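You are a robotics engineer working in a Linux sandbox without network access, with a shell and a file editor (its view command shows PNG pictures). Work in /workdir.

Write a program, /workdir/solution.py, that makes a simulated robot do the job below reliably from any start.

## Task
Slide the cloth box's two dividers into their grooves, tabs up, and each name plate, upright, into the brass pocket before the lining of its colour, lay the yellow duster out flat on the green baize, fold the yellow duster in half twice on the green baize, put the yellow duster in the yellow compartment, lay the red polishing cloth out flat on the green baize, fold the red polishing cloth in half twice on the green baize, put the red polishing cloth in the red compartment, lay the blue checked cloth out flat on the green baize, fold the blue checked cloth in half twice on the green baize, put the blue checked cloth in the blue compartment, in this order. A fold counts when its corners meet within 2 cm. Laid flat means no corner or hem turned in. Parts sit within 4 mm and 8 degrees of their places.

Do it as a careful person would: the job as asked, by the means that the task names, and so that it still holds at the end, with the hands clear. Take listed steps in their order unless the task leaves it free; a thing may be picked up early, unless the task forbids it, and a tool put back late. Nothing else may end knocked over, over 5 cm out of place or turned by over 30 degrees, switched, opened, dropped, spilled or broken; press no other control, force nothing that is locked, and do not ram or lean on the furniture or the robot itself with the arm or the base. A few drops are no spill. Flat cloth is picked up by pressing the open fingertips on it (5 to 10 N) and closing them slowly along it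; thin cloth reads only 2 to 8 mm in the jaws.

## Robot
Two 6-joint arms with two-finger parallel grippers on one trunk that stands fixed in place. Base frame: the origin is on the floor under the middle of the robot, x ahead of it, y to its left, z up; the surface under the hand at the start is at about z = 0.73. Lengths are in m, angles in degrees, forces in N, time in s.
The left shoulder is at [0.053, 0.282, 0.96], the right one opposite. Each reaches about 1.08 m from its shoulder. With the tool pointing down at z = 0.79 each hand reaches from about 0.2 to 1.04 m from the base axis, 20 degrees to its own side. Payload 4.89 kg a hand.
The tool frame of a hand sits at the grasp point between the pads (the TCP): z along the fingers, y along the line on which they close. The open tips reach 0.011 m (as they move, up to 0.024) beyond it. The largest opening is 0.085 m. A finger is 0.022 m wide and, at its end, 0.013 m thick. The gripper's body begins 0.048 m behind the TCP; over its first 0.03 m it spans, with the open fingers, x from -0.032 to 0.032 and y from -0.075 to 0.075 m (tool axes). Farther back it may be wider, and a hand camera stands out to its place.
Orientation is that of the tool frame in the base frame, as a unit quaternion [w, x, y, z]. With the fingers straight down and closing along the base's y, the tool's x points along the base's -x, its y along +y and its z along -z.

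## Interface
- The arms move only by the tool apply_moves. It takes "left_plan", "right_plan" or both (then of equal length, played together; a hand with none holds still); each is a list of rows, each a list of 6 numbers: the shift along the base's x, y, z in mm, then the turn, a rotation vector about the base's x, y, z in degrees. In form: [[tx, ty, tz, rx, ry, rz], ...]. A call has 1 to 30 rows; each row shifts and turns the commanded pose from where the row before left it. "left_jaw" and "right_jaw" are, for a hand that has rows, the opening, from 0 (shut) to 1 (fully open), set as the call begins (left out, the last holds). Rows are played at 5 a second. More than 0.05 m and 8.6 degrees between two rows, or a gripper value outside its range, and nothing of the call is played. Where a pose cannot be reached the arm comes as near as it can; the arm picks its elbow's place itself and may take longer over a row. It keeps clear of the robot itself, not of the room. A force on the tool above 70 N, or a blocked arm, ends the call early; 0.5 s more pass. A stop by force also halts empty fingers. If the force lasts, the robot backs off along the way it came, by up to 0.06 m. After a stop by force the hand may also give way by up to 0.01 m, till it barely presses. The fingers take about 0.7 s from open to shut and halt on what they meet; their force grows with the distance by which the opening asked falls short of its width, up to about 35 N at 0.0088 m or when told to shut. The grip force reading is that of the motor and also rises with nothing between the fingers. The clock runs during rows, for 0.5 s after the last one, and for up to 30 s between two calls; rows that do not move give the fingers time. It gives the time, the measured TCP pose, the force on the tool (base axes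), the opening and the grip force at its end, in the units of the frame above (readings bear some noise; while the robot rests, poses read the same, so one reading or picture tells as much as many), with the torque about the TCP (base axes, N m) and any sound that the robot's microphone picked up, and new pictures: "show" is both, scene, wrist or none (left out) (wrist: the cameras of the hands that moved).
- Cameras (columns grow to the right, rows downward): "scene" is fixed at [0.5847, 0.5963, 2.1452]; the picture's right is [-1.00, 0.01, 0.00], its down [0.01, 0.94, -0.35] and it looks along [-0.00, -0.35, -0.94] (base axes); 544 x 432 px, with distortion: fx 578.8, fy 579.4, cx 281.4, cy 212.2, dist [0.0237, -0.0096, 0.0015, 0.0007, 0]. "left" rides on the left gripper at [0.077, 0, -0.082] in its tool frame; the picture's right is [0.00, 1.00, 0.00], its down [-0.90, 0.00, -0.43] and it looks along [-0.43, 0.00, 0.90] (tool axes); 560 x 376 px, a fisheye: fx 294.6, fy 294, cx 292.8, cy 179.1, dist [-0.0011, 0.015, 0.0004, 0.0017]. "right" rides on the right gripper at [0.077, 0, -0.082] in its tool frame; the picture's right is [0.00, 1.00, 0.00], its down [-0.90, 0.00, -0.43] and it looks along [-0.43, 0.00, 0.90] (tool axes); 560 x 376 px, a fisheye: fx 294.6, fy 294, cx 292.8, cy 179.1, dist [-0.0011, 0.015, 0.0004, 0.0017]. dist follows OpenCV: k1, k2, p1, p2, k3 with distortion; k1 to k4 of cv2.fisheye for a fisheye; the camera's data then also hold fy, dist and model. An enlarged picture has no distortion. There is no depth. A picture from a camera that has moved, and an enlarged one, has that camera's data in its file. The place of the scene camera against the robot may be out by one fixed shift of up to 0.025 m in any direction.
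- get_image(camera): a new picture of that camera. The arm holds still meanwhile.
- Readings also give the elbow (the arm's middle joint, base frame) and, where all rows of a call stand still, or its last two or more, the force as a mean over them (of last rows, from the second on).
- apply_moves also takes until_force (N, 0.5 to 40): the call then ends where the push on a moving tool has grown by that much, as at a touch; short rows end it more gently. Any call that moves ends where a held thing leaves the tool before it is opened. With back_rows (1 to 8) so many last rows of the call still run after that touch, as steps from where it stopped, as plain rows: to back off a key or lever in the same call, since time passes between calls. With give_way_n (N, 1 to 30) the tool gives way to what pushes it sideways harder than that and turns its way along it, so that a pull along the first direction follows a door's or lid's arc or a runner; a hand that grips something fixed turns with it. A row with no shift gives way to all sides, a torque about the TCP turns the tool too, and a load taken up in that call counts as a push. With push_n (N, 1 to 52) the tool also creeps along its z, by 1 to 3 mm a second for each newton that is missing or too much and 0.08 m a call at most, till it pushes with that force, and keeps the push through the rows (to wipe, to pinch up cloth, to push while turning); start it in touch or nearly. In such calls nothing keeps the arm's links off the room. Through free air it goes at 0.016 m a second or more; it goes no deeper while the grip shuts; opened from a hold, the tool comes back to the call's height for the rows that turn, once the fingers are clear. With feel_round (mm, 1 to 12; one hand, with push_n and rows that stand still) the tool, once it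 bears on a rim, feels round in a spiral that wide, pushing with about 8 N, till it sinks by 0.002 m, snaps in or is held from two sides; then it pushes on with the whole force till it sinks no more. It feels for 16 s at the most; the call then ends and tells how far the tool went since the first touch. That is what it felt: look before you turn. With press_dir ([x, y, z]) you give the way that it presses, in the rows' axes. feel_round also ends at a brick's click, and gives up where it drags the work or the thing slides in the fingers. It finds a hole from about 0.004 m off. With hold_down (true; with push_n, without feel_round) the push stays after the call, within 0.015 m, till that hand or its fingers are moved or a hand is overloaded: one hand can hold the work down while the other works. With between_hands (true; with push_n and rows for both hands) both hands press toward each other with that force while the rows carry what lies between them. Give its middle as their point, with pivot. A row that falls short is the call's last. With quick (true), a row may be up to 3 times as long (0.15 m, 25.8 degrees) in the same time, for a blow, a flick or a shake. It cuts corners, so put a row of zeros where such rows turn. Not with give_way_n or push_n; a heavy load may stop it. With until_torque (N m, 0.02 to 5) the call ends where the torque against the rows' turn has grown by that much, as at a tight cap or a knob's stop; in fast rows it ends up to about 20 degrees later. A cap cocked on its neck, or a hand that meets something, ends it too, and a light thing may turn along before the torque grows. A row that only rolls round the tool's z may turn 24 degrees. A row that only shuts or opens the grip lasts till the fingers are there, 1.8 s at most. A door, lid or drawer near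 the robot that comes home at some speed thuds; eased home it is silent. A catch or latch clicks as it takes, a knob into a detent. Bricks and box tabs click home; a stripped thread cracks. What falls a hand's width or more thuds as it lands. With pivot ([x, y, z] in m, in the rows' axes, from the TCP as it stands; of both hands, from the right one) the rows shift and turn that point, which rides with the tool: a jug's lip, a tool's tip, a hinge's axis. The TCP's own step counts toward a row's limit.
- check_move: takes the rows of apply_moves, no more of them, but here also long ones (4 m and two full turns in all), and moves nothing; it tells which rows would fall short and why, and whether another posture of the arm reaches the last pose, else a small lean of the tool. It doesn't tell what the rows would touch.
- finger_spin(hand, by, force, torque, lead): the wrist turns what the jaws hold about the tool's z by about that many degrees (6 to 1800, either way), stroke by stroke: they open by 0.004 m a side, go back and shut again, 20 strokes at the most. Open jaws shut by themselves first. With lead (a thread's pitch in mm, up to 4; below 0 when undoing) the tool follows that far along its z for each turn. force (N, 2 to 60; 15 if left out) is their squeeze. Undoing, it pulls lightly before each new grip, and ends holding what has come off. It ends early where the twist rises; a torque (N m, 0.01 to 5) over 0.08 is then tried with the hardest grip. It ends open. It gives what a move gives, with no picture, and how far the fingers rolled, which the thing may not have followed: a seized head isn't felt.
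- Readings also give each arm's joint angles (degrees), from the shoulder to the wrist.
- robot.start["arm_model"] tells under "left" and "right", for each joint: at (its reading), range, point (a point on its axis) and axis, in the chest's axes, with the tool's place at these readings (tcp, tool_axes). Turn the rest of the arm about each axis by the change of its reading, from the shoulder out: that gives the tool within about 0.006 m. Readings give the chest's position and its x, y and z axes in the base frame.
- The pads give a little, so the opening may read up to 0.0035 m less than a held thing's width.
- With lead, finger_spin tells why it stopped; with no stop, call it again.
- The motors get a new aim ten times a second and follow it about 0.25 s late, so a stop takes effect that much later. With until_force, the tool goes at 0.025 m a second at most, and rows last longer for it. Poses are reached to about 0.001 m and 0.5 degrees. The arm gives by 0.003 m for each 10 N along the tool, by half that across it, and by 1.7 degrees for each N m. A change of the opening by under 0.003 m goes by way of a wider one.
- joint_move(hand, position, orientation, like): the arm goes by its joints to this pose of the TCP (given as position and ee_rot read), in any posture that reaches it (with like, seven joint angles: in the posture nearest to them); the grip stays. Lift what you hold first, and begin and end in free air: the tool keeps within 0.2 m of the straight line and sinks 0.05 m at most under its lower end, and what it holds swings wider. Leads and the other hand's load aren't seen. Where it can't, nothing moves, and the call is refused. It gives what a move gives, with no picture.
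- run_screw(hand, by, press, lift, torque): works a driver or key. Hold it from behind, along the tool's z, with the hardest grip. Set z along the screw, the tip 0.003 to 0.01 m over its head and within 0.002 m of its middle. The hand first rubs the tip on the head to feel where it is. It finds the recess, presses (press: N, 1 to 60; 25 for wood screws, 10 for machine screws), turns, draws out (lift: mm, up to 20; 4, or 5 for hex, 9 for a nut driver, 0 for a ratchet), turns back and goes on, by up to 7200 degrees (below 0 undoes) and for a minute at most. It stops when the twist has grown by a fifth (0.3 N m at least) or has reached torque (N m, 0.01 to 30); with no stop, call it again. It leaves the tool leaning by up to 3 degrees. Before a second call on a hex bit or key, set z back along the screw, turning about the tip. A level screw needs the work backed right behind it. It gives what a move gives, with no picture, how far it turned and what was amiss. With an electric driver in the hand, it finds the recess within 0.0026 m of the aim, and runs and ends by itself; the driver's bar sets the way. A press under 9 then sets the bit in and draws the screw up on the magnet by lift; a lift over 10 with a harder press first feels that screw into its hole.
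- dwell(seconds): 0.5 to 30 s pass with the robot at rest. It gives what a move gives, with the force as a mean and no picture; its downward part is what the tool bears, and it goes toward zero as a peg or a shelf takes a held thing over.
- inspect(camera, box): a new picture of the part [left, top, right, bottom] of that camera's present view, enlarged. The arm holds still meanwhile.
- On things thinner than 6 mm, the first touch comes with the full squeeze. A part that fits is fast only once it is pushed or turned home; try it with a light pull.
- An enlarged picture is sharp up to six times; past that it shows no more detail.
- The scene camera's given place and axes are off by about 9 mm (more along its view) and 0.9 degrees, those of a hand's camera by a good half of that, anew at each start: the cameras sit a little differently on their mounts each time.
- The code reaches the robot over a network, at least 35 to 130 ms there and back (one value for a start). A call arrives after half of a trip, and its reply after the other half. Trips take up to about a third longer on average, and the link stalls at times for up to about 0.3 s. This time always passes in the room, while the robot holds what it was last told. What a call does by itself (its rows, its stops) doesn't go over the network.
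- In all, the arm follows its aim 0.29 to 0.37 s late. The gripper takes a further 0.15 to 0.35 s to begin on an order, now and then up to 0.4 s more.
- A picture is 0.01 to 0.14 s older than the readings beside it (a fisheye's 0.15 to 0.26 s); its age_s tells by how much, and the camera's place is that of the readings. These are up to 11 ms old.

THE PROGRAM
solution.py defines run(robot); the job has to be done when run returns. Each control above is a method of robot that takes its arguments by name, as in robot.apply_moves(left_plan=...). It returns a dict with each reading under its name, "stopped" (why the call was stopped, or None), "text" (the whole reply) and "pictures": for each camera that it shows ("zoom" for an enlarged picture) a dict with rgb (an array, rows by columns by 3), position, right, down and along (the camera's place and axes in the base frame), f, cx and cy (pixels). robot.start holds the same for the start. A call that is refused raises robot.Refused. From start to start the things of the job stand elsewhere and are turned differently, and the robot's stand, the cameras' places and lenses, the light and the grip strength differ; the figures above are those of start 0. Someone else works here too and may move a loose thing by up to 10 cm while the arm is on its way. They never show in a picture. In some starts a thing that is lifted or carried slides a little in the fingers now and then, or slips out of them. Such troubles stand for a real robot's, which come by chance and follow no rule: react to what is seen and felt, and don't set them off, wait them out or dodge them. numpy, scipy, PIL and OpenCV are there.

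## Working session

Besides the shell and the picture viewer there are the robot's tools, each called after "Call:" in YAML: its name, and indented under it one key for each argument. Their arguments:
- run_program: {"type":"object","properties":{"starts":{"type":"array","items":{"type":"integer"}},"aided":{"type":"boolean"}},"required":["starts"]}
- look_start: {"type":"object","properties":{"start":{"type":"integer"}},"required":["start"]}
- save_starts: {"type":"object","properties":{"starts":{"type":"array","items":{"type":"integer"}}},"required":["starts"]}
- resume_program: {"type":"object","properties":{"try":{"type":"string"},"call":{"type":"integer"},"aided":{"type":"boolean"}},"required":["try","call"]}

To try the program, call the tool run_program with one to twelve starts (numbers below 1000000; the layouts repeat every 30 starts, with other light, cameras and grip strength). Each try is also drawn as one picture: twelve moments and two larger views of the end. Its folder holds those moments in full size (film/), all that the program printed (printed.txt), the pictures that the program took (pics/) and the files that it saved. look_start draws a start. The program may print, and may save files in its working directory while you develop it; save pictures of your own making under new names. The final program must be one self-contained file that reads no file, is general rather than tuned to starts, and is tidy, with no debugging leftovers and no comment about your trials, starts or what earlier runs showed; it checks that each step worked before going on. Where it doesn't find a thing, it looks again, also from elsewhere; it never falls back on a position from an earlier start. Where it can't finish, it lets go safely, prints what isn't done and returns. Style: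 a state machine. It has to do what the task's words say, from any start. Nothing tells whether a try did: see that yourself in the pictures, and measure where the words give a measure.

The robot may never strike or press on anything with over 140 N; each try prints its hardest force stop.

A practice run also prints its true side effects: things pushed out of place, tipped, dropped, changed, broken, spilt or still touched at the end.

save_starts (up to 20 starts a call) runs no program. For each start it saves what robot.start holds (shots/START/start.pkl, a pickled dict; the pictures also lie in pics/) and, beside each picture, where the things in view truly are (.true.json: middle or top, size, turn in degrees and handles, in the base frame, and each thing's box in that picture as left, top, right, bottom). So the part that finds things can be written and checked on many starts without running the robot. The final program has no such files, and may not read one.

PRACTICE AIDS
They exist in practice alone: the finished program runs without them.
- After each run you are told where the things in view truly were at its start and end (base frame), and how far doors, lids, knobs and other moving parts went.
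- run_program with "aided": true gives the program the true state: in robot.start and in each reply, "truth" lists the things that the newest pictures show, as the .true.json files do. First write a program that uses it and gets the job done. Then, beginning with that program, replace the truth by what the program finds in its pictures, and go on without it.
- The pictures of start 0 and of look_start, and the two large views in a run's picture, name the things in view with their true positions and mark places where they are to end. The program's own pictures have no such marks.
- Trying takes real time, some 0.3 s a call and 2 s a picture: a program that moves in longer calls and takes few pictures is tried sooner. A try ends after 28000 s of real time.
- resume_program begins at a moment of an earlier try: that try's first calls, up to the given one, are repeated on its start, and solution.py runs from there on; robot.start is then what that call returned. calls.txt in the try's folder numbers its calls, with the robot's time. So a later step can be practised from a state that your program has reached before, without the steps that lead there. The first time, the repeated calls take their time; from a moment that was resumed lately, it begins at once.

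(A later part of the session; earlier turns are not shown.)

```bash
cd /workdir; cat src/b_robot.py src/c_table.py
```

```text
# ---------------------------------------------------------------- the arms

WIDEST = 0.085
CAMERA = np.array([0.077, 0.0, -0.082])
HAND_BALLS = np.array([[0, 0.03, 0.005, 0.02], [0, -0.03, 0.005, 0.02], [0, 0.04, -0.04, 0.027],
                       [0, -0.04, -0.04, 0.027], [0, 0.03, -0.075, 0.036], [0, -0.03, -0.075, 0.036],
                       [0.082, 0, -0.092, 0.028], [-0.045, 0, -0.11, 0.024], [0, 0, -0.115, 0.045],
                       [0, 0, -0.16, 0.046], [0, 0, -0.2, 0.05], [0, 0, -0.26, 0.05]])
CHAIN = np.vstack([np.linspace(a, b, n) for a, b, n in zip(np.eye(4), np.eye(4)[1:], (4, 5, 11))])


def tip_reach(opening):
    """How far the fingertips stand beyond the TCP at this opening."""
    return np.sqrt(0.057 ** 2 - (opening / 2 - 0.005) ** 2) - 0.0325


@lru_cache(maxsize=64)
def hand_points(opening):
    """Points on the outside of the fingers, the gripper's body and the camera, in the tool's frame."""
    tip, half = tip_reach(opening), opening / 2
    profile = np.array([[half, tip], [half + 0.013, tip], [half + 0.015, tip - 0.033],
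                        [half + 0.036, tip - 0.052], [0.066 + 0.1 * opening, -0.075]])
    line = np.vstack([np.linspace(a, b, n, endpoint=False) for a, b, n in zip(profile, profile[1:], (2, 4, 3, 6))])
    fingers = [(x * (1 + 12 * (tip - z)), side * y, z) for x in (-0.011, 0, 0.011) for side in (-1, 1) for y, z in line]
    palm = product((-0.036, 0, 0.036), (-0.024, -0.008, 0.008, 0.024), (-0.049,))
    camera = product((0.055, 0.07, 0.085, 0.104), (-0.024, -0.008, 0.008, 0.024), (-0.07,))
    return np.array([*fingers, *palm, *camera])


def tips_at(point, r, opening):
    """The pose that has the middle of the fingertips over point, and their lowest edge at its height."""
    lowest = 0.011 * abs(r[2, 0]) + (opening / 2 + 0.013) * abs(r[2, 1])
    return Pose(np.asarray(point) - tip_reach(opening) * r[:, 2] + lowest * UP, r)


def swing_and_twist(r):
    """Split tool axes into a lean (rotation vector, degrees) and a yaw before it."""
    axis = cross(-UP, r[:, 2])
    lean = unit(axis) * degrees(atan2(hypot(*axis), -r[2, 2]))
    return lean, heading(-(turn(-lean) @ r)[:, 0])


class Arm:
    """What one arm can reach, worked out from the robot's own model of it."""

    def __init__(self, model, chest):
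        points = np.array(model["point"]) + chest
        pitch = np.array(model["axis"][1])
        tcp = np.array(model["tcp"]) + chest

        def in_plane(v):
            return np.linalg.norm(v - pitch * (v @ pitch))

        self.base = points[0]
        self.offset = (points[5] - points[0]) @ pitch
        self.upper, self.fore = in_plane(points[3] - points[1]), in_plane(points[4] - points[3])
        self.crank = in_plane(points[6] - points[5] - np.array(model["axis"][6])
                              * ((points[6] - points[5]) @ model["axis"][6]))
        self.hand_length = abs((tcp - points[5]) @ model["axis"][6])

    def wrist(self, pose):
        return pose.p - self.hand_length * pose.r[:, 2]

    def heading(self, pose):
        out = (self.wrist(pose) - self.base)[:2]
        return heading(out) - degrees(np.arcsin(self.offset / max(hypot(*out), abs(self.offset))))

    def links(self, pose):
        """The axis of the arm's bending joints, that of the wrist's middle one, and the forearm's end."""
        pitch = at(across(toward(self.heading(pose))), 0)
        crank = unit(cross(pose.r[:, 2], pitch))
        return pitch, crank, self.wrist(pose) - self.crank * crank - self.offset * pitch

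    def slack(self, pose):
        """Room left before a joint's end, in metres; below zero the pose is out of reach."""
        pitch, crank, end = self.links(pose)
        length = np.linalg.norm(end - self.base)
        roll = np.degrees(np.arccos(np.clip(-pose.r[:, 0] @ crank, -1, 1)))
        return min(self.upper + self.fore - 0.012 - length, length - 0.17, (168 - roll) / 500,
                   (0.9 - abs(pose.r[:, 2] @ pitch)) / 4)

    def balls(self, pose):
        """Balls (x, y, z, radius) that fill the hand and the forearm."""
        pitch, crank, end = self.links(pose)
        length = np.linalg.norm(end - self.base)
        along = (end - self.base) / length
        run = (length ** 2 + self.upper ** 2 - self.fore ** 2) / (2 * length)
        elbow = self.base + run * along + np.sqrt(max(self.upper ** 2 - run ** 2, 0)) * cross(along, pitch)
        joints = [self.wrist(pose), end + self.offset * pitch, end, elbow]
        chain = CHAIN @ joints
        return np.vstack([np.column_stack([pose(HAND_BALLS[:, :3]), HAND_BALLS[:, 3]]),
                          np.column_stack([chain, np.full(len(chain), 0.055)])])

    def yaw(self, pose):
        """The tool's yaw, counted so that equal steps of it do not cross the wrist's stop."""
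        ahead = self.heading(pose)
        return ahead + wrap(swing_and_twist(pose.r)[1] - ahead)

    def between(self, a, b, steps):
        """Poses from a to b, both included, in equal steps."""
        ends = [np.r_[pose.p, swing_and_twist(pose.r)[0], self.yaw(pose)] for pose in (a, b)]
        return [Pose(n[:3], turn(n[3:6]) @ pointing(n[6])) for n in np.linspace(*ends, steps + 1)]


class Body:
    """The robot: moves by poses, and takes pictures with corrected cameras."""

    def __init__(self, robot):
        self.robot = robot
        self.readings = robot.start
        chest = np.array(robot.start["chest position"])
        self.arms = {hand: Arm(robot.start["arm_model"][hand], chest) for hand in HANDS}
        self.mounts = {camera: np.zeros(6) for camera in HANDS + ("scene",)}
        self.gains = {camera: np.ones(3) for camera in self.mounts}
        self.jaws = {hand: WIDEST for hand in HANDS}
        self.obstacles = {}
        self.wall = np.inf

    def pose(self, hand):
        w, x, y, z = self.readings[hand + "_ee_rot"]
        return Pose(self.readings[hand + "_position"], Rotation.from_quat([x, y, z, w]).as_matrix())

    def opening(self, hand):
        return self.readings[hand + "_opening"]

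    def is_at(self, hand, pose, distance=0.015, angle=5.0):
        here = self.pose(hand)
        return np.linalg.norm(here.p - pose.p) < distance and np.linalg.norm(turn_between(here.r, pose.r)) < angle

    def force(self, hand):
        return np.array(self.readings.get(hand + "_mean force", self.readings[hand + "_contact_force"]))

    def reaches(self, hand, pose):
        """Whether an arm can take this pose and stay off the wall behind the table."""
        arm = self.arms[hand]
        if arm.slack(pose) <= 0:
            return False
        return pose.p[0] < self.wall - 0.25 or np.max(arm.balls(pose) @ [1, 0, 0, 1]) < self.wall

    def passable(self, paths):
        """Whether the robot itself finds these paths in reach, from where its hands are."""
        rows = self.rows_along(paths, 0.5, 60.0)
        try:
            reply = self.robot.check_move(**{hand + "_plan": np.array(r[:30]).tolist() for hand, r in rows.items()})
        except self.robot.Refused:
            return False
        dbg("check", reply["text"][:150])  #DBG
        return "every row is in reach" in reply["text"]

    def clearance(self, poses):
        """The gap between the two arms at these poses."""
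        a, b = (self.arms[hand].balls(poses[hand]) for hand in HANDS)
        return np.min(np.linalg.norm(a[:, None, :3] - b[:, :3], axis=2) - a[:, None, 3] - b[:, 3])

    def room(self, pose, opening, without=()):
        """The gap between a hand at this pose and the nearest obstacle; these are lists of (pose, half size)."""
        points, gap = pose(hand_points(opening)), np.inf
        for name, blocks in self.obstacles.items():
            for place, half in blocks if name not in without else ():
                if np.max(np.abs((pose.p - place.p) @ place.r) - half) < 0.14:
                    out = np.abs((points - place.p) @ place.r) - half
                    gap = min(gap, np.min(np.linalg.norm(np.maximum(out, 0), axis=1) + np.minimum(out.max(axis=1), 0)))
        return gap

    def outward(self, hand, point):
        return heading(np.asarray(point)[:2] - self.arms[hand].base[:2])

    def play(self, rows, jaws=None, **options):
        """Play rows for one hand or both; tells whether they ran to their end."""
        count = max(len(r) for r in rows.values())
        rows = {hand: list(r) + [np.zeros(6)] * (count - len(r)) for hand, r in rows.items()}
        orders = {hand + "_jaw": float(np.clip(width / WIDEST, 0, 1)) for hand, width in (jaws or {}).items()}
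        self.jaws.update(jaws or {})
        for first in range(0, count, 30):
            plans = {hand + "_plan": [[float(v) for v in row] for row in r[first:first + 30]]
                     for hand, r in rows.items()}
            self.readings = self.robot.apply_moves(**plans, **orders, **options)
            orders = {}
            dbg_call(self, plans, jaws, options)  #DBG
            if self.readings["stopped"]:
                return False
        return True

    def rows_along(self, paths, step, swing):
        """Rows that lead each hand through its poses, the hands keeping step with each other."""
        rows = {hand: [] for hand in paths}
        last = {hand: self.pose(hand) for hand in paths}
        for goals in zip(*paths.values()):
            goals = dict(zip(paths, goals))
            count = 1
            for hand, goal in goals.items():
                marks = self.arms[hand].between(last[hand], goal, 4)
                angle = 4.1 * max(np.linalg.norm(turn_between(a.r, b.r)) for a, b in zip(marks, marks[1:]))
                count = max(count, np.linalg.norm(goal.p - last[hand].p) / step, angle / swing)
            count = int(np.ceil(count))
            for hand, goal in goals.items():
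                marks = self.arms[hand].between(last[hand], goal, count)
                rows[hand] += [np.r_[(b.p - a.p) * 1000, turn_between(a.r, b.r)] for a, b in zip(marks, marks[1:])]
            last = goals
        return rows

    def follow(self, paths, step=0.045, swing=8.0, jaws=None, rest=0, **options):
        """Lead hands through lists of poses; tells whether no stop came in between."""
        rows = self.rows_along(paths, step, swing)
        dbg_goal(self, paths)  #DBG
        for hand in rows:
            rows[hand] += [np.zeros(6)] * rest
        return self.play(rows, jaws, **options)

    def travel(self, paths, **how):
        """Follow paths through free air, and make sure that the hands arrive."""
        done = self.follow(paths, **how)
        for hand, path in paths.items():
            if not (done and self.is_at(hand, path[-1])):
                raise Trouble(f"the {hand} hand did not get where it was sent")

    def hurry(self, paths, **how):
        """Travel well above the table, briskly if the hands are empty."""
        pace = {} if any(self.loaded(hand) for hand in paths) else {"step": 0.08, "swing": 17.0, "quick": True}
        self.travel(paths, **pace, **how)

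    def settle(self, goals):
        """Take out what is left between the hands and their goals."""
        for _ in range(2):
            if all(self.is_at(hand, goal, 0.0005, 0.25) for hand, goal in goals.items()):
                break
            self.follow({hand: [goal] for hand, goal in goals.items()})

    def shift(self, shifts, step=0.045, jaws=None, **options):
        """Shift hands from their commanded places."""
        count = max(1, int(np.ceil(max(np.linalg.norm(s) for s in shifts.values()) / step)))
        return self.play({hand: [np.r_[np.asarray(s) * 1000 / count, 0, 0, 0]] * count
                          for hand, s in shifts.items()}, jaws, **options)

    def stay(self, hands, rows=1, jaw=None, **options):
        jaws = None if jaw is None else {hand: jaw for hand in hands}
        return self.play({hand: [np.zeros(6)] * rows for hand in hands}, jaws, **options)

    def press(self, hands):
        """Bear down with the fingertips on what lies just under them."""
        for _ in range(6):
            if all(self.force(hand)[2] > 3 for hand in hands):
                break
            self.stay(hands, 2, push_n=7)

    def pinch(self, hands):
        """Press the open fingertips down on cloth, and close them along it."""
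        self.press(hands)
        self.stay(hands, 2, jaw=0, push_n=7)

    def sweep(self, ways, first, last):
        """Pressing down, go from one opening to another with one finger at rest; ways point to the other finger."""
        count = int(np.ceil(abs(last - first) / 0.012))
        for opening in np.linspace(first, last, count + 1)[1:]:
            rows = {hand: [np.r_[way * 500 * (last - first) / count, 0, 0, 0, 0], np.zeros(6)] for hand, way in ways.items()}
            self.play(rows, {hand: opening for hand in ways}, push_n=7)

    def loaded(self, hand):
        """Whether the fingers are shut on something."""
        return self.jaws[hand] == 0 and self.opening(hand) > 0.0006

    def look(self, camera, box=None):
        if box is None:
            reply = self.robot.get_image(camera=camera)
            _S["truth"] = reply.get("truth"); note_truth(reply)  #DBG
            picture = reply["pictures"][camera]
        else:
            picture = self.robot.inspect(camera=camera, box=[int(v) for v in box])["pictures"]["zoom"]
        grip = (self.pose(camera), self.opening(camera)) if camera in HANDS else None
        dbg_view(camera, picture, np.r_[self.mounts[camera], self.gains[camera]], grip)  #DBG
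        return View(camera, picture, self.mounts[camera], self.gains[camera], grip)

    def zoom(self, hand, points, margin=0.015):
        """An enlarged view of these points and a margin round them."""
        view = self.look(hand)
        pixels = view.project(np.asarray(points)[:, None] + margin * np.vstack([np.eye(3), -np.eye(3)])).reshape(-1, 2)
        low = np.clip(pixels.min(0), 0, view.size - 20)
        return self.look(hand, [*low, *np.clip(pixels.max(0), low + 19, view.size - 1)])

    def viewpoint(self, hand, target, distance, yaw=0.0, off_axis=15.0, lean=0.0, azimuth=None):
        """A pose from which the hand's camera sees target, off_axis degrees from the fingers' way."""
        sight = turn([0, -off_axis, 0]) @ UP
        away = self.outward(hand, target)
        for more in range(0, 61, 3):
            r = pointing(yaw, lean, yaw if azimuth is None else azimuth)
            r = turn(at(-across(toward(away)), 0) * more) @ r
            pose = Pose(np.asarray(target) - r @ (distance * sight + CAMERA), r)
            if self.reaches(hand, pose):
                return pose
        raise Trouble(f"the {hand} hand cannot get a view of that place")

    def stance(self, hand, point, yaw=0.0, lean=0.0, azimuth=0.0):
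        """A pose with the TCP at point, leaned away from the shoulder no more than it takes."""
        away = at(-across(toward(self.outward(hand, point))), 0)
        for more in range(0, 76, 3):
            pose = Pose(point, turn(away * more) @ pointing(yaw, lean, azimuth))
            if self.reaches(hand, pose):
                return pose
        raise Trouble(f"the {hand} hand cannot reach that place")
# ---------------------------------------------------------------- the table

BAIZE_HALF = (0.1525, 0.175)
TABLE_HALF_WIDTH = 0.52
TABLE_DEPTH = 0.54
NOMINAL_LEVEL = 0.73


def green_middle(views):
    """The middle of the baize as these views show it, or None."""
    plan = Plan((0.1, -1.0), (1.2, 1.0), NOMINAL_LEVEL, 0.004)
    green = sum(coloured(view.colours(plan.points), "green") for view in views) > 0
    rows, columns = np.nonzero(biggest_patch(morph(green, cv2.MORPH_OPEN, 5)))
    if len(rows) * plan.cell ** 2 < 0.04:
        return None
    low = plan.place([np.percentile(columns, 0.5), np.percentile(rows, 0.5)])
    high = plan.place([np.percentile(columns, 99.5), np.percentile(rows, 99.5)])
    if np.any(np.abs(high - low - 2 * np.array(BAIZE_HALF)) > 0.06):
        return None
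    return (low + high) / 2


def calibrate(views, middle, level, level_sigma):
    """Fit the baize's place and the hand cameras' mounts to the baize's edges."""
    def mount(numbers, hand):
        return numbers[4:10] if hand == "left" else numbers[10:16]

    for view in views:
        view.pose = view.given
    fit = fit_edges(views, [Edge(a, b, between("green", "pale")) for a, b in sides(rectangle(*BAIZE_HALF))],
                    lambda numbers: Pose.flat(*numbers[:4] + (*middle, level, 0)),
                    [0.03, 0.03, level_sigma, 3] + [4, 4, 4, 0.5, 0.5, 0.5] * 2, [0.03, 0.01, 0.003, 0.001],
                    lambda numbers, view: view.given.nudged(mount(numbers, view.camera)))
    dbg("calibration", fit.numbers, fit.found)  #DBG
    if np.sort(fit.found)[1] < 60:
        raise Trouble("too little of the baize's edge was seen")
    return fit.place, {hand: mount(fit.numbers, hand) for hand in HANDS}


class Table:
    """Where the baize and the table are, and the places where idle hands wait."""

    def __init__(self, body):
        self.body = body
        self.middle = self.level = self.near = None

    def at(self, x, y, height=0.0):
        """A point given from the middle of the baize."""
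        return np.array([self.middle[0] + x, self.middle[1] + y, self.level + height])

    def waiting_pose(self, hand, busy=()):
        """Where a hand waits: high up on its own side, and well clear of these poses of the other one."""
        base, here, side = self.body.arms[hand].base, self.body.pose(hand), SIDE[hand]
        spot = self.at(-0.08, 0.44 * side, 0.25)
        spot[1] = side * max(side * spot[1], abs(base[1]) + 0.08, *(side * pose.p[1] + 0.27 for pose in busy))
        way = spot[:2] - base[:2]
        pose = self.body.stance(hand, at(base[:2] + unit(way) * np.clip(hypot(*way), 0.4, 0.75), spot[2]))
        return here if here.p[2] > spot[2] - 0.03 and side * (here.p[1] - pose.p[1]) > -0.02 else pose

    def make_way(self, hand, *poses):
        """Send the other hand out of the way of one that is to take these poses."""
        self.send({OTHER[hand]: self.waiting_pose(OTHER[hand], [self.body.pose(hand), *poses])})

    def bring(self, hand, pose, jaw=None, rest=0, onward=()):
        """Send one hand to a pose, and the other out of its way there and on through more poses."""
        aside = self.waiting_pose(OTHER[hand], [self.body.pose(hand), pose, *onward])
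        self.send({OTHER[hand]: aside, hand: pose}, None if jaw is None else {hand: jaw}, rest)

    def send(self, goals, jaws=None, rest=0):
        """Bring hands to these poses over the top of things. What is held stays held."""
        body = self.body
        jaws = {hand: width for hand, width in (jaws or {}).items() if not body.loaded(hand)}
        goals = {hand: goal for hand, goal in goals.items() if hand in jaws or not body.is_at(hand, goal)}
        if not goals:
            return
        paths = {}
        for hand, goal in goals.items():
            here = body.pose(hand)
            paths[hand] = [self.raised(here), self.raised(goal), goal]
        keep = [k for k in range(2) if any(
            np.linalg.norm(path[k].p - (path[2] if k else body.pose(hand)).p) > 0.005 for hand, path in paths.items())]
        paths = {hand: [path[k] for k in keep + [2]] for hand, path in paths.items()}
        if len(paths) == 1 or body.passable(paths):
            body.hurry(paths, jaws=jaws, rest=rest)
            return
        for hand in sorted(paths, key=lambda hand: not body.passable({hand: paths[hand]})):
            body.hurry({hand: paths[hand]}, jaws={hand: jaws[hand]} if hand in jaws else None, rest=rest)

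    def raised(self, pose, height=0.125):
        return Pose(at(pose.p, max(pose.p[2], self.level + height)), pose.r)

    def find_baize(self):
        body = self.body
        views = [View(camera, picture) for camera, picture in body.robot.start["pictures"].items()]
        middle = green_middle(views)
        for sideways in (0.12, 0.12, -0.2):
            if middle is not None:
                break
            body.shift({hand: [0, sideways * SIDE[hand], 0] for hand in HANDS})
            views += [body.look(camera) for camera in HANDS + ("scene",)]
            middle = green_middle(views[-3:])
            middle = green_middle(views) if middle is None else middle
        if middle is None:
            raise Trouble("the green baize was not found")
        self.middle, self.level = middle, NOMINAL_LEVEL

    def survey(self):
        """Find the baize, calibrate both hand cameras on it, and feel the table's height."""
        body = self.body
        self.find_baize()
        views = []
        for hand in HANDS:
            poses = [body.viewpoint(hand, self.at(0, 0), distance, yaw * SIDE[hand], 17, lean)
                     for yaw, distance, lean in ((70, 0.30, 0), (0, 0.27, 14), (-70, 0.30, 0), (0, 0.37, 0))]
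            self.make_way(hand, *poses)
            for pose in poses:
                self.send({hand: pose}, rest=2)
                views.append(body.look(hand))
        for hand in HANDS:
            self.balance(hand, [view for view in views if view.camera == hand])
        baize, _ = calibrate(views, self.middle, self.level, 0.02)
        self.middle, self.level = baize.p[:2], baize.p[2]
        hand = "right" if body.reaches("right", Pose(self.at(0, -0.1, 0.1), pointing())) else "left"
        self.level = self.feel_level(hand)
        baize, mounts = calibrate(views, self.middle, self.level, 1e-6)
        self.middle = baize.p[:2]
        body.mounts.update(mounts)
        self.near = self.find_near_edge(views)
        body.wall = self.near + TABLE_DEPTH - 0.01
        dbg("table", self.middle, self.level, self.near)  #DBG
        return views

    def balance(self, camera, views):
        """Set a camera's colours, and those of its views, so that the table top beside the baize is grey."""
        points = [self.at(x, y) for x, y in product(np.linspace(-0.13, 0.13, 20), (-0.23, -0.21, 0.21, 0.23, 0.25))]
        colours = np.vstack([view.colours(points) for view in views])
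        white = np.median(colours[coloured(colours, "pale")], axis=0)
        self.body.gains[camera] = white.mean() / white
        for view in views:
            view.rgb = balanced(view.rgb, self.body.gains[camera])

    def feel_level(self, hand):
        body = self.body
        spot = Pose(self.at(0, 0.1 * SIDE[hand], 0.125), pointing())
        self.bring(hand, spot, 0.02)
        body.travel({hand: [Pose(at(spot.p, self.level + tip_reach(0.02) + 0.012), spot.r)]}, step=0.03)
        if body.shift({hand: -0.024 * UP}, step=0.003, until_force=3):
            raise Trouble("the table was not felt where it was seen")
        body.stay([hand], 3)
        level = body.pose(hand).p[2] - tip_reach(0.02)
        dbg("touch", level, body.force(hand))  #DBG
        body.shift({hand: 0.1 * UP}, jaws={hand: WIDEST})
        return level

    def find_near_edge(self, views):
        edge = Edge(at((0, 0.17), 0), at((0, -0.17), 0), lambda a, b: coloured(a, "pale") & (a.sum(-1) > 1.1 * b.sum(-1)))
        guess = Pose(self.at(-BAIZE_HALF[0] - 0.017, 0))
        return fit_edges(views, [edge], lambda numbers: guess.shifted([numbers[0], 0, 0]), [0.01], [0.008, 0.002]).place.p[0]

    @property
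    def bounds(self):
        """Two opposite corners of the table top."""
        return (np.array([self.near, self.middle[1] - TABLE_HALF_WIDTH]),
                np.array([self.near + TABLE_DEPTH, self.middle[1] + TABLE_HALF_WIDTH]))

    def overview(self, ahead=0.0):
        """Four views that cover the table between them."""
        views = []
        for sideways in (0.16, 0.4):
            self.send({hand: self.body.viewpoint(hand, self.at(ahead, sideways * SIDE[hand]), 0.48, 0, 14)
                       for hand in HANDS}, jaws={hand: WIDEST for hand in HANDS}, rest=2)
            views += [self.body.look(hand) for hand in HANDS]
        return views

    def nearest_hand(self, point):
        return min(HANDS, key=lambda hand: np.linalg.norm(self.body.arms[hand].base[:2] - point[:2]))

    def close_views(self, point, distance, apart, hand=None):
        """Two views of a point, from either side of it."""
        body, hand = self.body, hand or self.nearest_hand(point)
        views = []
        for side in sorted((-1, 1), key=lambda side: side * (point[1] - body.pose(hand).p[1])):
            pose = body.viewpoint(hand, point + [0, side * apart / 2, 0], distance, 0, 16)
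            self.bring(hand, pose, WIDEST, rest=2)
            views.append(body.look(hand))
        return views

    def free(self, plan, margin=0.002, without=()):
        """The cells of a plan that no obstacle stands on."""
        mask = np.ones(plan.shape, bool)
        for name, blocks in self.body.obstacles.items():
            for place, half in blocks if name not in without else ():
                mask &= ~plan.region(place(rectangle(*half[:2] + margin)))
        return mask
```

```bash
cd /workdir; cat src/d_things.py
```

```text
# ---------------------------------------------------------------- the box, the blocks and the parts

COLOURS = ("yellow", "red", "blue")
LININGS = {"red": -0.176, "yellow": 0.0, "blue": 0.176}
RIM = 0.05
FLOOR = 0.006


def solid(x, y, half_x, half_y, height):
    return Pose([x, y, height / 2]), np.array([half_x, half_y, height / 2])


def ring(half_x, half_y, z, middle=(0.0, 0.0), spacing=0.02):
    """Points round a rectangle."""
    return np.vstack([np.linspace(a, b, int(np.linalg.norm(b - a) / spacing) + 1, endpoint=False)
                      for a, b in sides(rectangle(half_x, half_y, z, middle))])


def any_of(*colours):
    return lambda rgb: np.any([coloured(rgb, colour) for colour in colours], axis=0)


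def none_of(*colours):
    return lambda rgb: ~any_of(*colours)(rgb)


def bounding(colour):
    """An edge test for the outline of something of one colour."""
    return lambda a, b: coloured(a, colour) & ~coloured(b, colour)


class Holder:
    """A loose thing that stands on the table and holds parts."""

    name, marks, edges, solids = "", (), (), ()

    def __init__(self, body, table):
        self.body, self.table = body, table
        self.place = None
        self.parts = {}

    def put(self, place):
        self.place = place
        self.body.obstacles[self.name] = [(place * pose, half) for pose, half in self.solids]
        for part, seat in self.parts.items():
            self.body.obstacles[part.name] = [(place * seat * pose, half) for pose, half in part.solids]

    def give(self, part):
        del self.parts[part]
        del self.body.obstacles[part.name]

    def fit(self, views):
        """Refine its place from these views; tells whether they show it there."""
        fit = fit_edges(views, self.edges, lambda n: self.place.nudged([n[0], n[1], 0, 0, 0, n[2]]),
                        [6, 6, 3], (0.008, 0.003, 0.001))
        ways = np.array([unit(edge.b - edge.a) for edge in self.edges])
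        good = (min(fit.found @ np.abs(ways[:, :2])) > 10 and fit.found.sum() > 0.3 * fit.expected.sum()
                and agreement(views, self.marks, fit.place) > 0.5)
        dbg("fit", self.name, good, fit.numbers, fit.found @ np.abs(ways[:, :2]), round(fit.found.sum() / max(fit.expected.sum(), 1), 2), round(agreement(views, self.marks, fit.place), 2), off_truth(self.name, fit.place))  #DBG
        if good:
            self.put(fit.place)
        return good

    def spot(self, views):
        """Search the table for it in these views, trying the likeliest places in turn; tells whether it was found."""
        low, high = self.table.bounds
        own, tried = [self.name] + [part.name for part in self.parts], []

        def free(plan):
            return np.all([self.table.free(plan, 0.025, own)]
                          + [np.linalg.norm(plan.points - place.p, axis=-1) > 0.06 for place in tried], axis=0)

        while len(tried) < 3:
            place, share = search(views, self.marks, low + 0.03, high - 0.03, self.table.level, free)
            dbg("search", self.name, round(share, 2), place.p, place.yaw, off_truth(self.name, place))  #DBG
            if share < 0.5:
                break
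            tried.append(place)
            self.put(place)
            if self.fit(views):
                return True
        if tried:
            self.put(tried[0])
        return False

    def locate(self, hand=None):
        """Look at it from near; if it is not there, search the table and look again."""
        for ahead in (0.0, 0.15, -0.06, None):
            if self.place:
                views = self.table.close_views(self.place.p + 0.02 * UP, *self.viewing, hand)
                if self.fit(views):
                    return views
            if ahead is not None:
                self.spot(self.table.overview(ahead))
        raise Trouble(f"the {self.name} was not found")

    def confirm(self, hand):
        """Refine its place from where a hand stands, or else locate it anew; tells whether the hand stayed."""
        if self.fit([self.body.look(hand)]):
            return True
        self.locate(hand)
        return False


class Box(Holder):
    """The cloth box: x runs from its red to its blue end, and the pockets are on its -y side."""

    name = "cloth box"
    viewing = (0.29, 0.2)
    marks = [(any_of(colour), ring(0.064, 0.068, FLOOR, (x, 0), 0.03)) for colour, x in LININGS.items()] + [
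        (any_of("pale", *COLOURS), np.vstack([ring(0.04, 0.04, FLOOR, (x, 0), 0.06) for x in LININGS.values()])),
        (any_of("mahogany"), ring(0.265, 0.0915, RIM, spacing=0.04))]
    edges = silhouette(0.269, 0.0955, 0, RIM, between("mahogany", "pale")) + [
        Edge(a, b, between("pale", colour)) for colour, x in LININGS.items()
        for a, b in sides(rectangle(0.0535, 0.0573, FLOOR, (x, 0)))]
    solids = [solid(0, 0, 0.269, 0.0955, FLOOR)] + [
        *(solid(0, y, 0.269, 0.004, RIM) for y in (-0.0915, 0.0915)),
        *(solid(x, 0, 0.004, 0.0955, RIM) for x in (-0.265, 0.265)),
        *(solid(x, -0.1025, 0.0435, 0.007, 0.026) for x in LININGS.values())]
    grooves = [Pose.flat(x, 0, FLOOR, 90) for x in (-0.088, 0.088)]
    pockets = {colour: Pose([x, -0.1025, 0.007]) for colour, x in LININGS.items()}


class Block(Holder):
    """An oak block with slots along its x, in which parts stand at first."""

    viewing = (0.28, 0.14)

    def __init__(self, body, table, name, half, slots):
        super().__init__(body, table)
        self.name, self.slots = name, slots
        self.marks = [(any_of("oak"), ring(*np.array(half) - 0.006, 0.02)),
                      (none_of("oak"), ring(*np.array(half) + 0.01, 0.015))]
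        self.edges = silhouette(*half, 0, 0.02, bounding("oak"))
        self.solids = [solid(0, 0, *half, 0.02)]


class PlateBlock(Block):
    def __init__(self, body, table):
        super().__init__(body, table, "plate block", (0.045, 0.07), [Pose([0, y, 0.004]) for y in (-0.048, 0, 0.048)])
        self.marks += [(any_of("oak", *COLOURS), np.vstack([slot(ring(0.03, 0, 0.04)) for slot in self.slots]))]

    def stock(self, views, parts):
        """Work out in which slots these plates stand."""
        shares = {part: [part.shown(views, self.place * slot) for slot in self.slots] for part in parts}
        dbg("stock", {p.name: np.round(v, 2) for p, v in shares.items()})  #DBG
        self.parts = {part: self.slots[np.argmax(found)] for part, found in shares.items() if max(found) > 0.5}
        self.put(self.place)


class SlottedBlock(Block):
    def __init__(self, body, table):
        super().__init__(body, table, "slotted block", (0.1, 0.04), [Pose([0, y, 0.005]) for y in (-0.022, 0.022)])

    def stock(self, views, parts):
        self.parts = self.parts or dict(zip(parts, self.slots))
        self.put(self.place)


class Part:
    """A flat part; its origin is the middle of its foot, x runs along it and y through it."""

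    def __init__(self, name, colour, length, thickness, heights, entry, drop, play):
        """heights are those of its ends and of its middle.

        entry is the depth of its seat, drop how much of that it may slide down by itself, and
        play how much longer the seat is.
        """
        self.name, self.colour, self.entry, self.drop, self.play = name, colour, entry, drop, play
        self.length, self.thickness, self.height = length, thickness, heights[1]
        self.edges = silhouette(length / 2, thickness / 2 - 0.0006, 0, heights[0], between(colour, "green"))
        self.solids = [solid(0, 0, length / 2, thickness / 2, heights[0]), solid(0, 0, 0.035, thickness / 2, heights[1])]
        self.corners = np.vstack([rectangle(length / 2, thickness / 2, z) for z in (0, self.height)])
        self.top = np.array([(x, 0, self.height - z) for x in np.linspace(-0.024, 0.024, 13) for z in (0.003, 0.006, 0.009)])
        inner, outer = (ring(length / 2 + more, heights[0] / 2 + more, 0, (0, heights[0] / 2), 0.008)[:, [0, 2, 1]]
                        for more in (-0.004, 0.004))
        self.marks = [(any_of(colour), inner), (none_of(colour), outer[outer[:, 2] < heights[0]])]

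    def shown(self, views, place):
        """How well the views show its top at a place, where it may lean a little."""
        return max(agreement(views, [(any_of(self.colour), self.top)], place.nudged([0, 0, 0, lean, 0, 0]))
                   for lean in range(-6, 7, 2))


def divider(name):
    return Part(name, "oak", 0.174, 0.006, (0.044, 0.066), RIM - FLOOR, 0.0, 0.001)


def plate(colour):
    return Part(colour + " name plate", colour, 0.07, 0.004, (0.064, 0.064), 0.019, 0.01, 0.002)


# ---------------------------------------------------------------- fitting a part

HALF_TURN = Pose.flat(0, 0, 0, 180)
CARRY = 0.1
SHOW = 0.05
# Heights over a grasp, each with how much wider than the part the fingers are on their way down to it.
NARROWING = ((0.015, 0.028), (0.0, 0.009))

Grasp = namedtuple("Grasp", "hand tool width seat")


class Fitter:
    """Takes one part from where it stands, and slides it into its seat in the box."""

    def __init__(self, body, table, box, part):
        self.body, self.table, self.box, self.part = body, table, box, part
        self.grasp = None
        self.tool = None

    @property
    def hand(self):
        return self.grasp.hand

    def holds(self):
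        """Ways to hold the part by its top, as (cost, the tool's pose in the part's frame, width), the best first."""
        part, found = self.part, []
        for yaw, lean, depth in product((0, 180, 90, -90), range(-48, 49, 6), (0.032, 0.028, 0.022)):
            width = part.length if yaw % 180 else part.thickness
            r = pointing(yaw, lean, yaw)
            if width < WIDEST - 0.01:
                tips = at(r[:2, 2] * depth * 0.4, part.height - depth)
                found.append((abs(lean) + 40 * bool(yaw % 180) - 500 * depth, tips_at(tips, r, width), width))
        return sorted(found, key=lambda entry: entry[0])

    def has_room(self, pose, width):
        return all(self.body.room(pose.shifted(lift * UP), min(width + more, WIDEST), [self.part.name]) > 0.0025
                   for lift, more in ((0, 0), *NARROWING))

    def fits_at(self, hand, place, tool, width):
        """Whether a hand can hold the part at a place and over it, and open there."""
        pose = place * tool
        return all(self.body.reaches(hand, pose.shifted(lift * UP)) for lift in (0, CARRY)) and self.has_room(pose, width)

    def choose(self, place, seats):
        """The least awkward grasp that serves both where the part stands and in one of these seats."""
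        options = []
        for hand, seat in product(HANDS, [seat * flip for seat in seats for flip in (Pose([0, 0, 0]), HALF_TURN)]):
            arm, places = self.body.arms[hand], ((self.box.place * seat).shifted(self.part.drop * UP), place)
            for cost, tool, width in self.holds():
                if len(options) and cost > min(options)[0]:
                    break
                if all(self.fits_at(hand, where, tool, width) for where in places) and self.showing(hand, tool):
                    poses = [where * tool for where in places]
                    cost += abs(arm.yaw(poses[0]) - arm.yaw(poses[1])) / 20 + sum(
                        abs(arm.yaw(pose) - arm.heading(pose)) / 15 + 2 * hypot(*pose.p - arm.base) for pose in poses)
                    options.append((cost, len(options), Grasp(hand, tool, width, seat)))
        if not options:
            raise Trouble(f"no hand can take the {self.part.name} to its place")
        dbg("grasp", min(options)[0], min(options)[2].hand, min(options)[2].width, swing_and_twist((place * min(options)[2].tool).r), min(options)[2].tool.p)  #DBG
        return min(options)[2]

    def showing(self, hand, tool):
        """Poses of both hands in which one holds the part low over the baize, and the other sees its face."""
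        other, side = OTHER[hand], SIDE[OTHER[hand]]
        twist = swing_and_twist(tool.r)[1]
        facing = side * np.sign(tool.r[:2, 2] @ toward(twist) + 1e-3)
        yaws = (0, 25, -25) if abs(tool.r[1, 1]) > 0.5 else (55 * facing, 40 * facing, -55 * facing)
        for yaw, aside in product(yaws, (0.05, -0.02, -0.09)):
            place = Pose.flat(*self.table.at(-0.02, aside * side, SHOW), yaw - twist)
            r = pointing(0, 25, -90 * side)
            eye = place([0, 0, 0.03]) + [-0.06, 0.23 * side, 0.18]
            poses = {hand: place * tool, other: Pose(eye - r @ CAMERA, r)}
            if all(self.body.reaches(*entry) for entry in poses.items()) and self.body.clearance(poses) > 0.015:
                return poses
        return None

    def is_held(self):
        return bool(self.grasp) and self.body.loaded(self.hand) and abs(self.body.opening(self.hand) - self.grasp.width) < 0.004

    def close_on(self, pose, stages):
        """Lower the open fingers to a pose round the part, and shut them."""
        body, hand = self.body, self.hand
        for lift, more in stages:
            body.follow({hand: [pose.shifted(lift * UP)]}, step=0.005, jaws={hand: self.grasp.width + more}, until_force=5)
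            if body.pose(hand).p[2] > pose.p[2] + lift + 0.005:
                raise Trouble(f"the hand met something on its way down to the {self.part.name}")
        body.stay([hand], 1, jaw=0)
        self.tool = self.grasp.tool
        if not self.is_held():
            raise Trouble(f"the {self.part.name} was not caught")

    def take(self, holder, seats):
        """Draw the part out of a holder, with a grasp that suits one of these seats."""
        body, slot = self.body, holder.parts[self.part]
        self.grasp = hand, tool, width, _ = self.choose(holder.place * slot, seats)
        pose = holder.place * slot * tool
        self.table.bring(hand, pose.shifted(CARRY * UP), width + NARROWING[0][1], rest=2)
        stayed = holder.confirm(hand)
        dbg_shot("over")  #DBG
        if np.linalg.norm((holder.place * slot * tool).p - pose.p) > 0.012:
            raise Trouble(f"the {holder.name} has been moved")
        if not stayed:
            self.table.bring(hand, pose.shifted(CARRY * UP), width + NARROWING[0][1])
        body.travel({hand: [pose.shifted(0.045 * UP)]}, step=0.03, rest=1)
        self.close_on(pose, NARROWING)
        holder.give(self.part)
        body.shift({hand: 0.024 * UP}, step=0.008)

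    def slipped(self, view, held):
        """The tool's pose, shifted and turned between its pads, with which the view shows the part best."""
        shifts = np.array(list(product(np.arange(-0.01, 0.011, 0.002), [0], np.arange(-0.02, 0.033, 0.002))))
        options = []
        for angle in range(-30, 31, 2):
            place = held.nudged([0, 0, 0, 0, angle, 0]) * self.grasp.tool.inverse()
            score = sum(test(view.colours(place(points) + shifts[:, None] @ held.r.T)).mean(axis=1)
                        for test, points in self.part.marks) - np.abs(shifts).sum(axis=1) - abs(angle) / 1000
            options.append((score.max(), angle, shifts[np.argmax(score)]))
        _, angle, shift = max(options, key=lambda option: option[0])
        return held.nudged([*shift * 1000, 0, angle, 0])

    def gauge(self):
        """Show the part to the other hand's camera, to learn how it sits in the fingers."""
        body, hand, other = self.body, self.hand, OTHER[self.hand]
        poses, inside = self.showing(hand, self.grasp.tool), self.grasp.tool.inverse()
        self.table.make_way(hand, poses[hand])
        body.travel({hand: [self.table.raised(body.pose(hand), 0.18), poses[hand].shifted((CARRY - SHOW + 0.02) * UP), poses[hand]]}, step=0.04)
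        self.table.send({other: poses[other]}, jaws={other: WIDEST}, rest=2)
        held = body.pose(hand)
        view = body.zoom(other, (held * inside)(self.part.corners), 0.035)
        rough = self.slipped(view, held)
        fit = fit_edges([view], self.part.edges, lambda n: rough.nudged([n[0], 0, n[1], 0, n[2], 0]) * inside,
                        [5, 5, 5], (0.005, 0.0015))
        dbg("gauge", (held.inverse() * rough).p, (held.inverse() * fit.place * self.grasp.tool).p, turn_between(held.r, (fit.place * self.grasp.tool).r), fit.found[fit.expected > 0], fit.expected[fit.expected > 0], off_truth(self.part.name, fit.place))  #DBG
        dbg_shot("gauge")  #DBG
        if fit.found.sum() < 0.3 * fit.expected.sum():
            raise Trouble(f"the {self.part.name} was not made out in the hand")
        self.tool = fit.place.inverse() * held

    def sits_well(self):
        """Whether the part is still about where it was grasped."""
        now, first = self.tool, self.grasp.tool
        return np.linalg.norm(now.p - first.p) < 0.008 and np.linalg.norm(turn_between(now.r, first.r)) < 4

    def stand_on_baize(self):
        """Lower the part upright until its foot is on the baize, and loosen the fingers; gives its place."""
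        body, hand = self.body, self.hand
        shown = self.showing(hand, self.grasp.tool)[hand] * self.grasp.tool.inverse()
        place = shown.shifted(-SHOW * UP)
        self.table.make_way(hand)
        body.travel({hand: [shown * self.tool]}, step=0.03)
        body.follow({hand: [(place * self.tool).shifted(-0.004 * UP)]}, step=0.004, until_force=3)
        body.stay([hand], 1, jaw=self.grasp.width + 0.004)
        return place

    def regrip(self):
        self.close_on(self.stand_on_baize() * self.grasp.tool, NARROWING[1:])
        self.body.shift({self.hand: SHOW * UP}, step=0.02)

    def over_seat(self, lift):
        return (self.box.place * self.grasp.seat).shifted(lift * UP).nudged(_S.get("six", np.zeros(6)))  #DBG
        return (self.box.place * self.grasp.seat).shifted(lift * UP)

    def lift(self):
        """How high the part's foot is over its seat."""
        return (self.body.pose(self.hand) * self.tool.inverse()).p[2] - self.over_seat(0).p[2]

    def approach(self):
        """Carry the part over its seat, and make sure that the box is still there."""
        body, hand = self.body, self.hand
        hover = self.over_seat(CARRY) * self.tool
        self.table.make_way(hand, hover)
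        body.travel({hand: [Pose(at(body.pose(hand).p, hover.p[2]), body.pose(hand).r), hover]}, step=0.04, rest=2)
        if not self.box.confirm(hand):
            self.table.send({hand: self.over_seat(CARRY) * self.tool})
        dbg_shot("hover")  #DBG

    def lower_to(self, place, force=5.0):
        """Bring the part down to a place; tells whether it met nothing on the way."""
        return self.body.follow({self.hand: [place * self.tool]}, step=0.005, until_force=force)

    def hook_in(self):
        """Put the part's nearer end in first, feel for the seat's end with it, and level it there; tells whether that worked."""
        body, hand, part = self.body, self.hand, self.part
        way = np.array([np.sign(self.over_seat(0).inverse()(body.arms[hand].base)[0]), 0, 0])
        end = way * part.length / 2 + 0.005 * UP

        def tilted(lift, gap=0.004, rise=0.013, aside=0.0):
            pitch = cross(UP, way) * degrees(rise / part.length)
            return self.over_seat(part.entry + lift) * Pose(way * (part.length / 2 - gap) + [0, aside, 0], turn(pitch)) * Pose(-end)

        body.travel({hand: [tilted(0.03) * self.tool]}, step=0.02)
        for aside in (0.0, 0.0017, -0.0017):
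            if all(self.lower_to(tilted(lift, aside=aside), 3) for lift in (0.013, 0.008, 0)[bool(aside):]):
                break
            dbg("missed", aside, self.lift())  #DBG
        else:
            return False
        if body.shift({hand: 0.011 * self.over_seat(0).r @ way}, step=0.0006, until_force=2.5):
            return False
        body.stay([hand], 2)
        touch = self.over_seat(0).inverse()((body.pose(hand) * self.tool.inverse())(end))
        dbg("wall", (touch - end) @ way, touch[1:], body.force(hand))  #DBG
        self.tool = self.tool.shifted(way * ((touch - end) @ way - 0.35 * part.play) + [0, aside / 2, 0])
        return body.follow({hand: [tilted(0, 0, 0) * self.tool]}, swing=2.0, until_force=6)

    def insert(self):
        """Lower the part into its seat; tells whether it went in."""
        body, hand, part = self.body, self.hand, self.part
        lowest = next((lift for lift in np.arange(-0.003, part.drop, 0.001)
                       if self.has_room(self.over_seat(lift) * self.tool, self.grasp.width)), part.drop)
        hooked = self.hook_in()
        if hooked:
            self.lower_to(self.over_seat(lowest), 8)
        dbg("inserted", part.name, hooked, lowest, self.lift(), (body.pose(hand) * self.tool.inverse()).p - self.over_seat(0).p)  #DBG
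        return hooked and self.is_held() and self.lift() < 0.012

    def press_home(self):
        """Let go of the part, and press on its top; gives how much too high that is."""
        body, hand = self.body, self.hand
        body.stay([hand], 1, jaw=self.grasp.width + NARROWING[1][1])
        top = tips_at(self.over_seat(0)([0, 0, self.part.height]), body.pose(hand).r, 0)
        top = top.shifted(at(top.r[:, 0], 0) * np.clip(top.r[2, 0] * 0.04, -0.008, 0.008))
        body.shift({hand: 0.05 * UP}, step=0.025)
        body.travel({hand: [top.shifted(0.03 * UP)]}, jaws={hand: 0}, rest=2)
        body.shift({hand: -0.036 * UP}, step=0.004, until_force=6)
        height = body.pose(hand).p[2] - top.p[2]
        dbg("pressed", self.part.name, height, body.force(hand))  #DBG
        body.shift({hand: 0.04 * UP})
        return height
```

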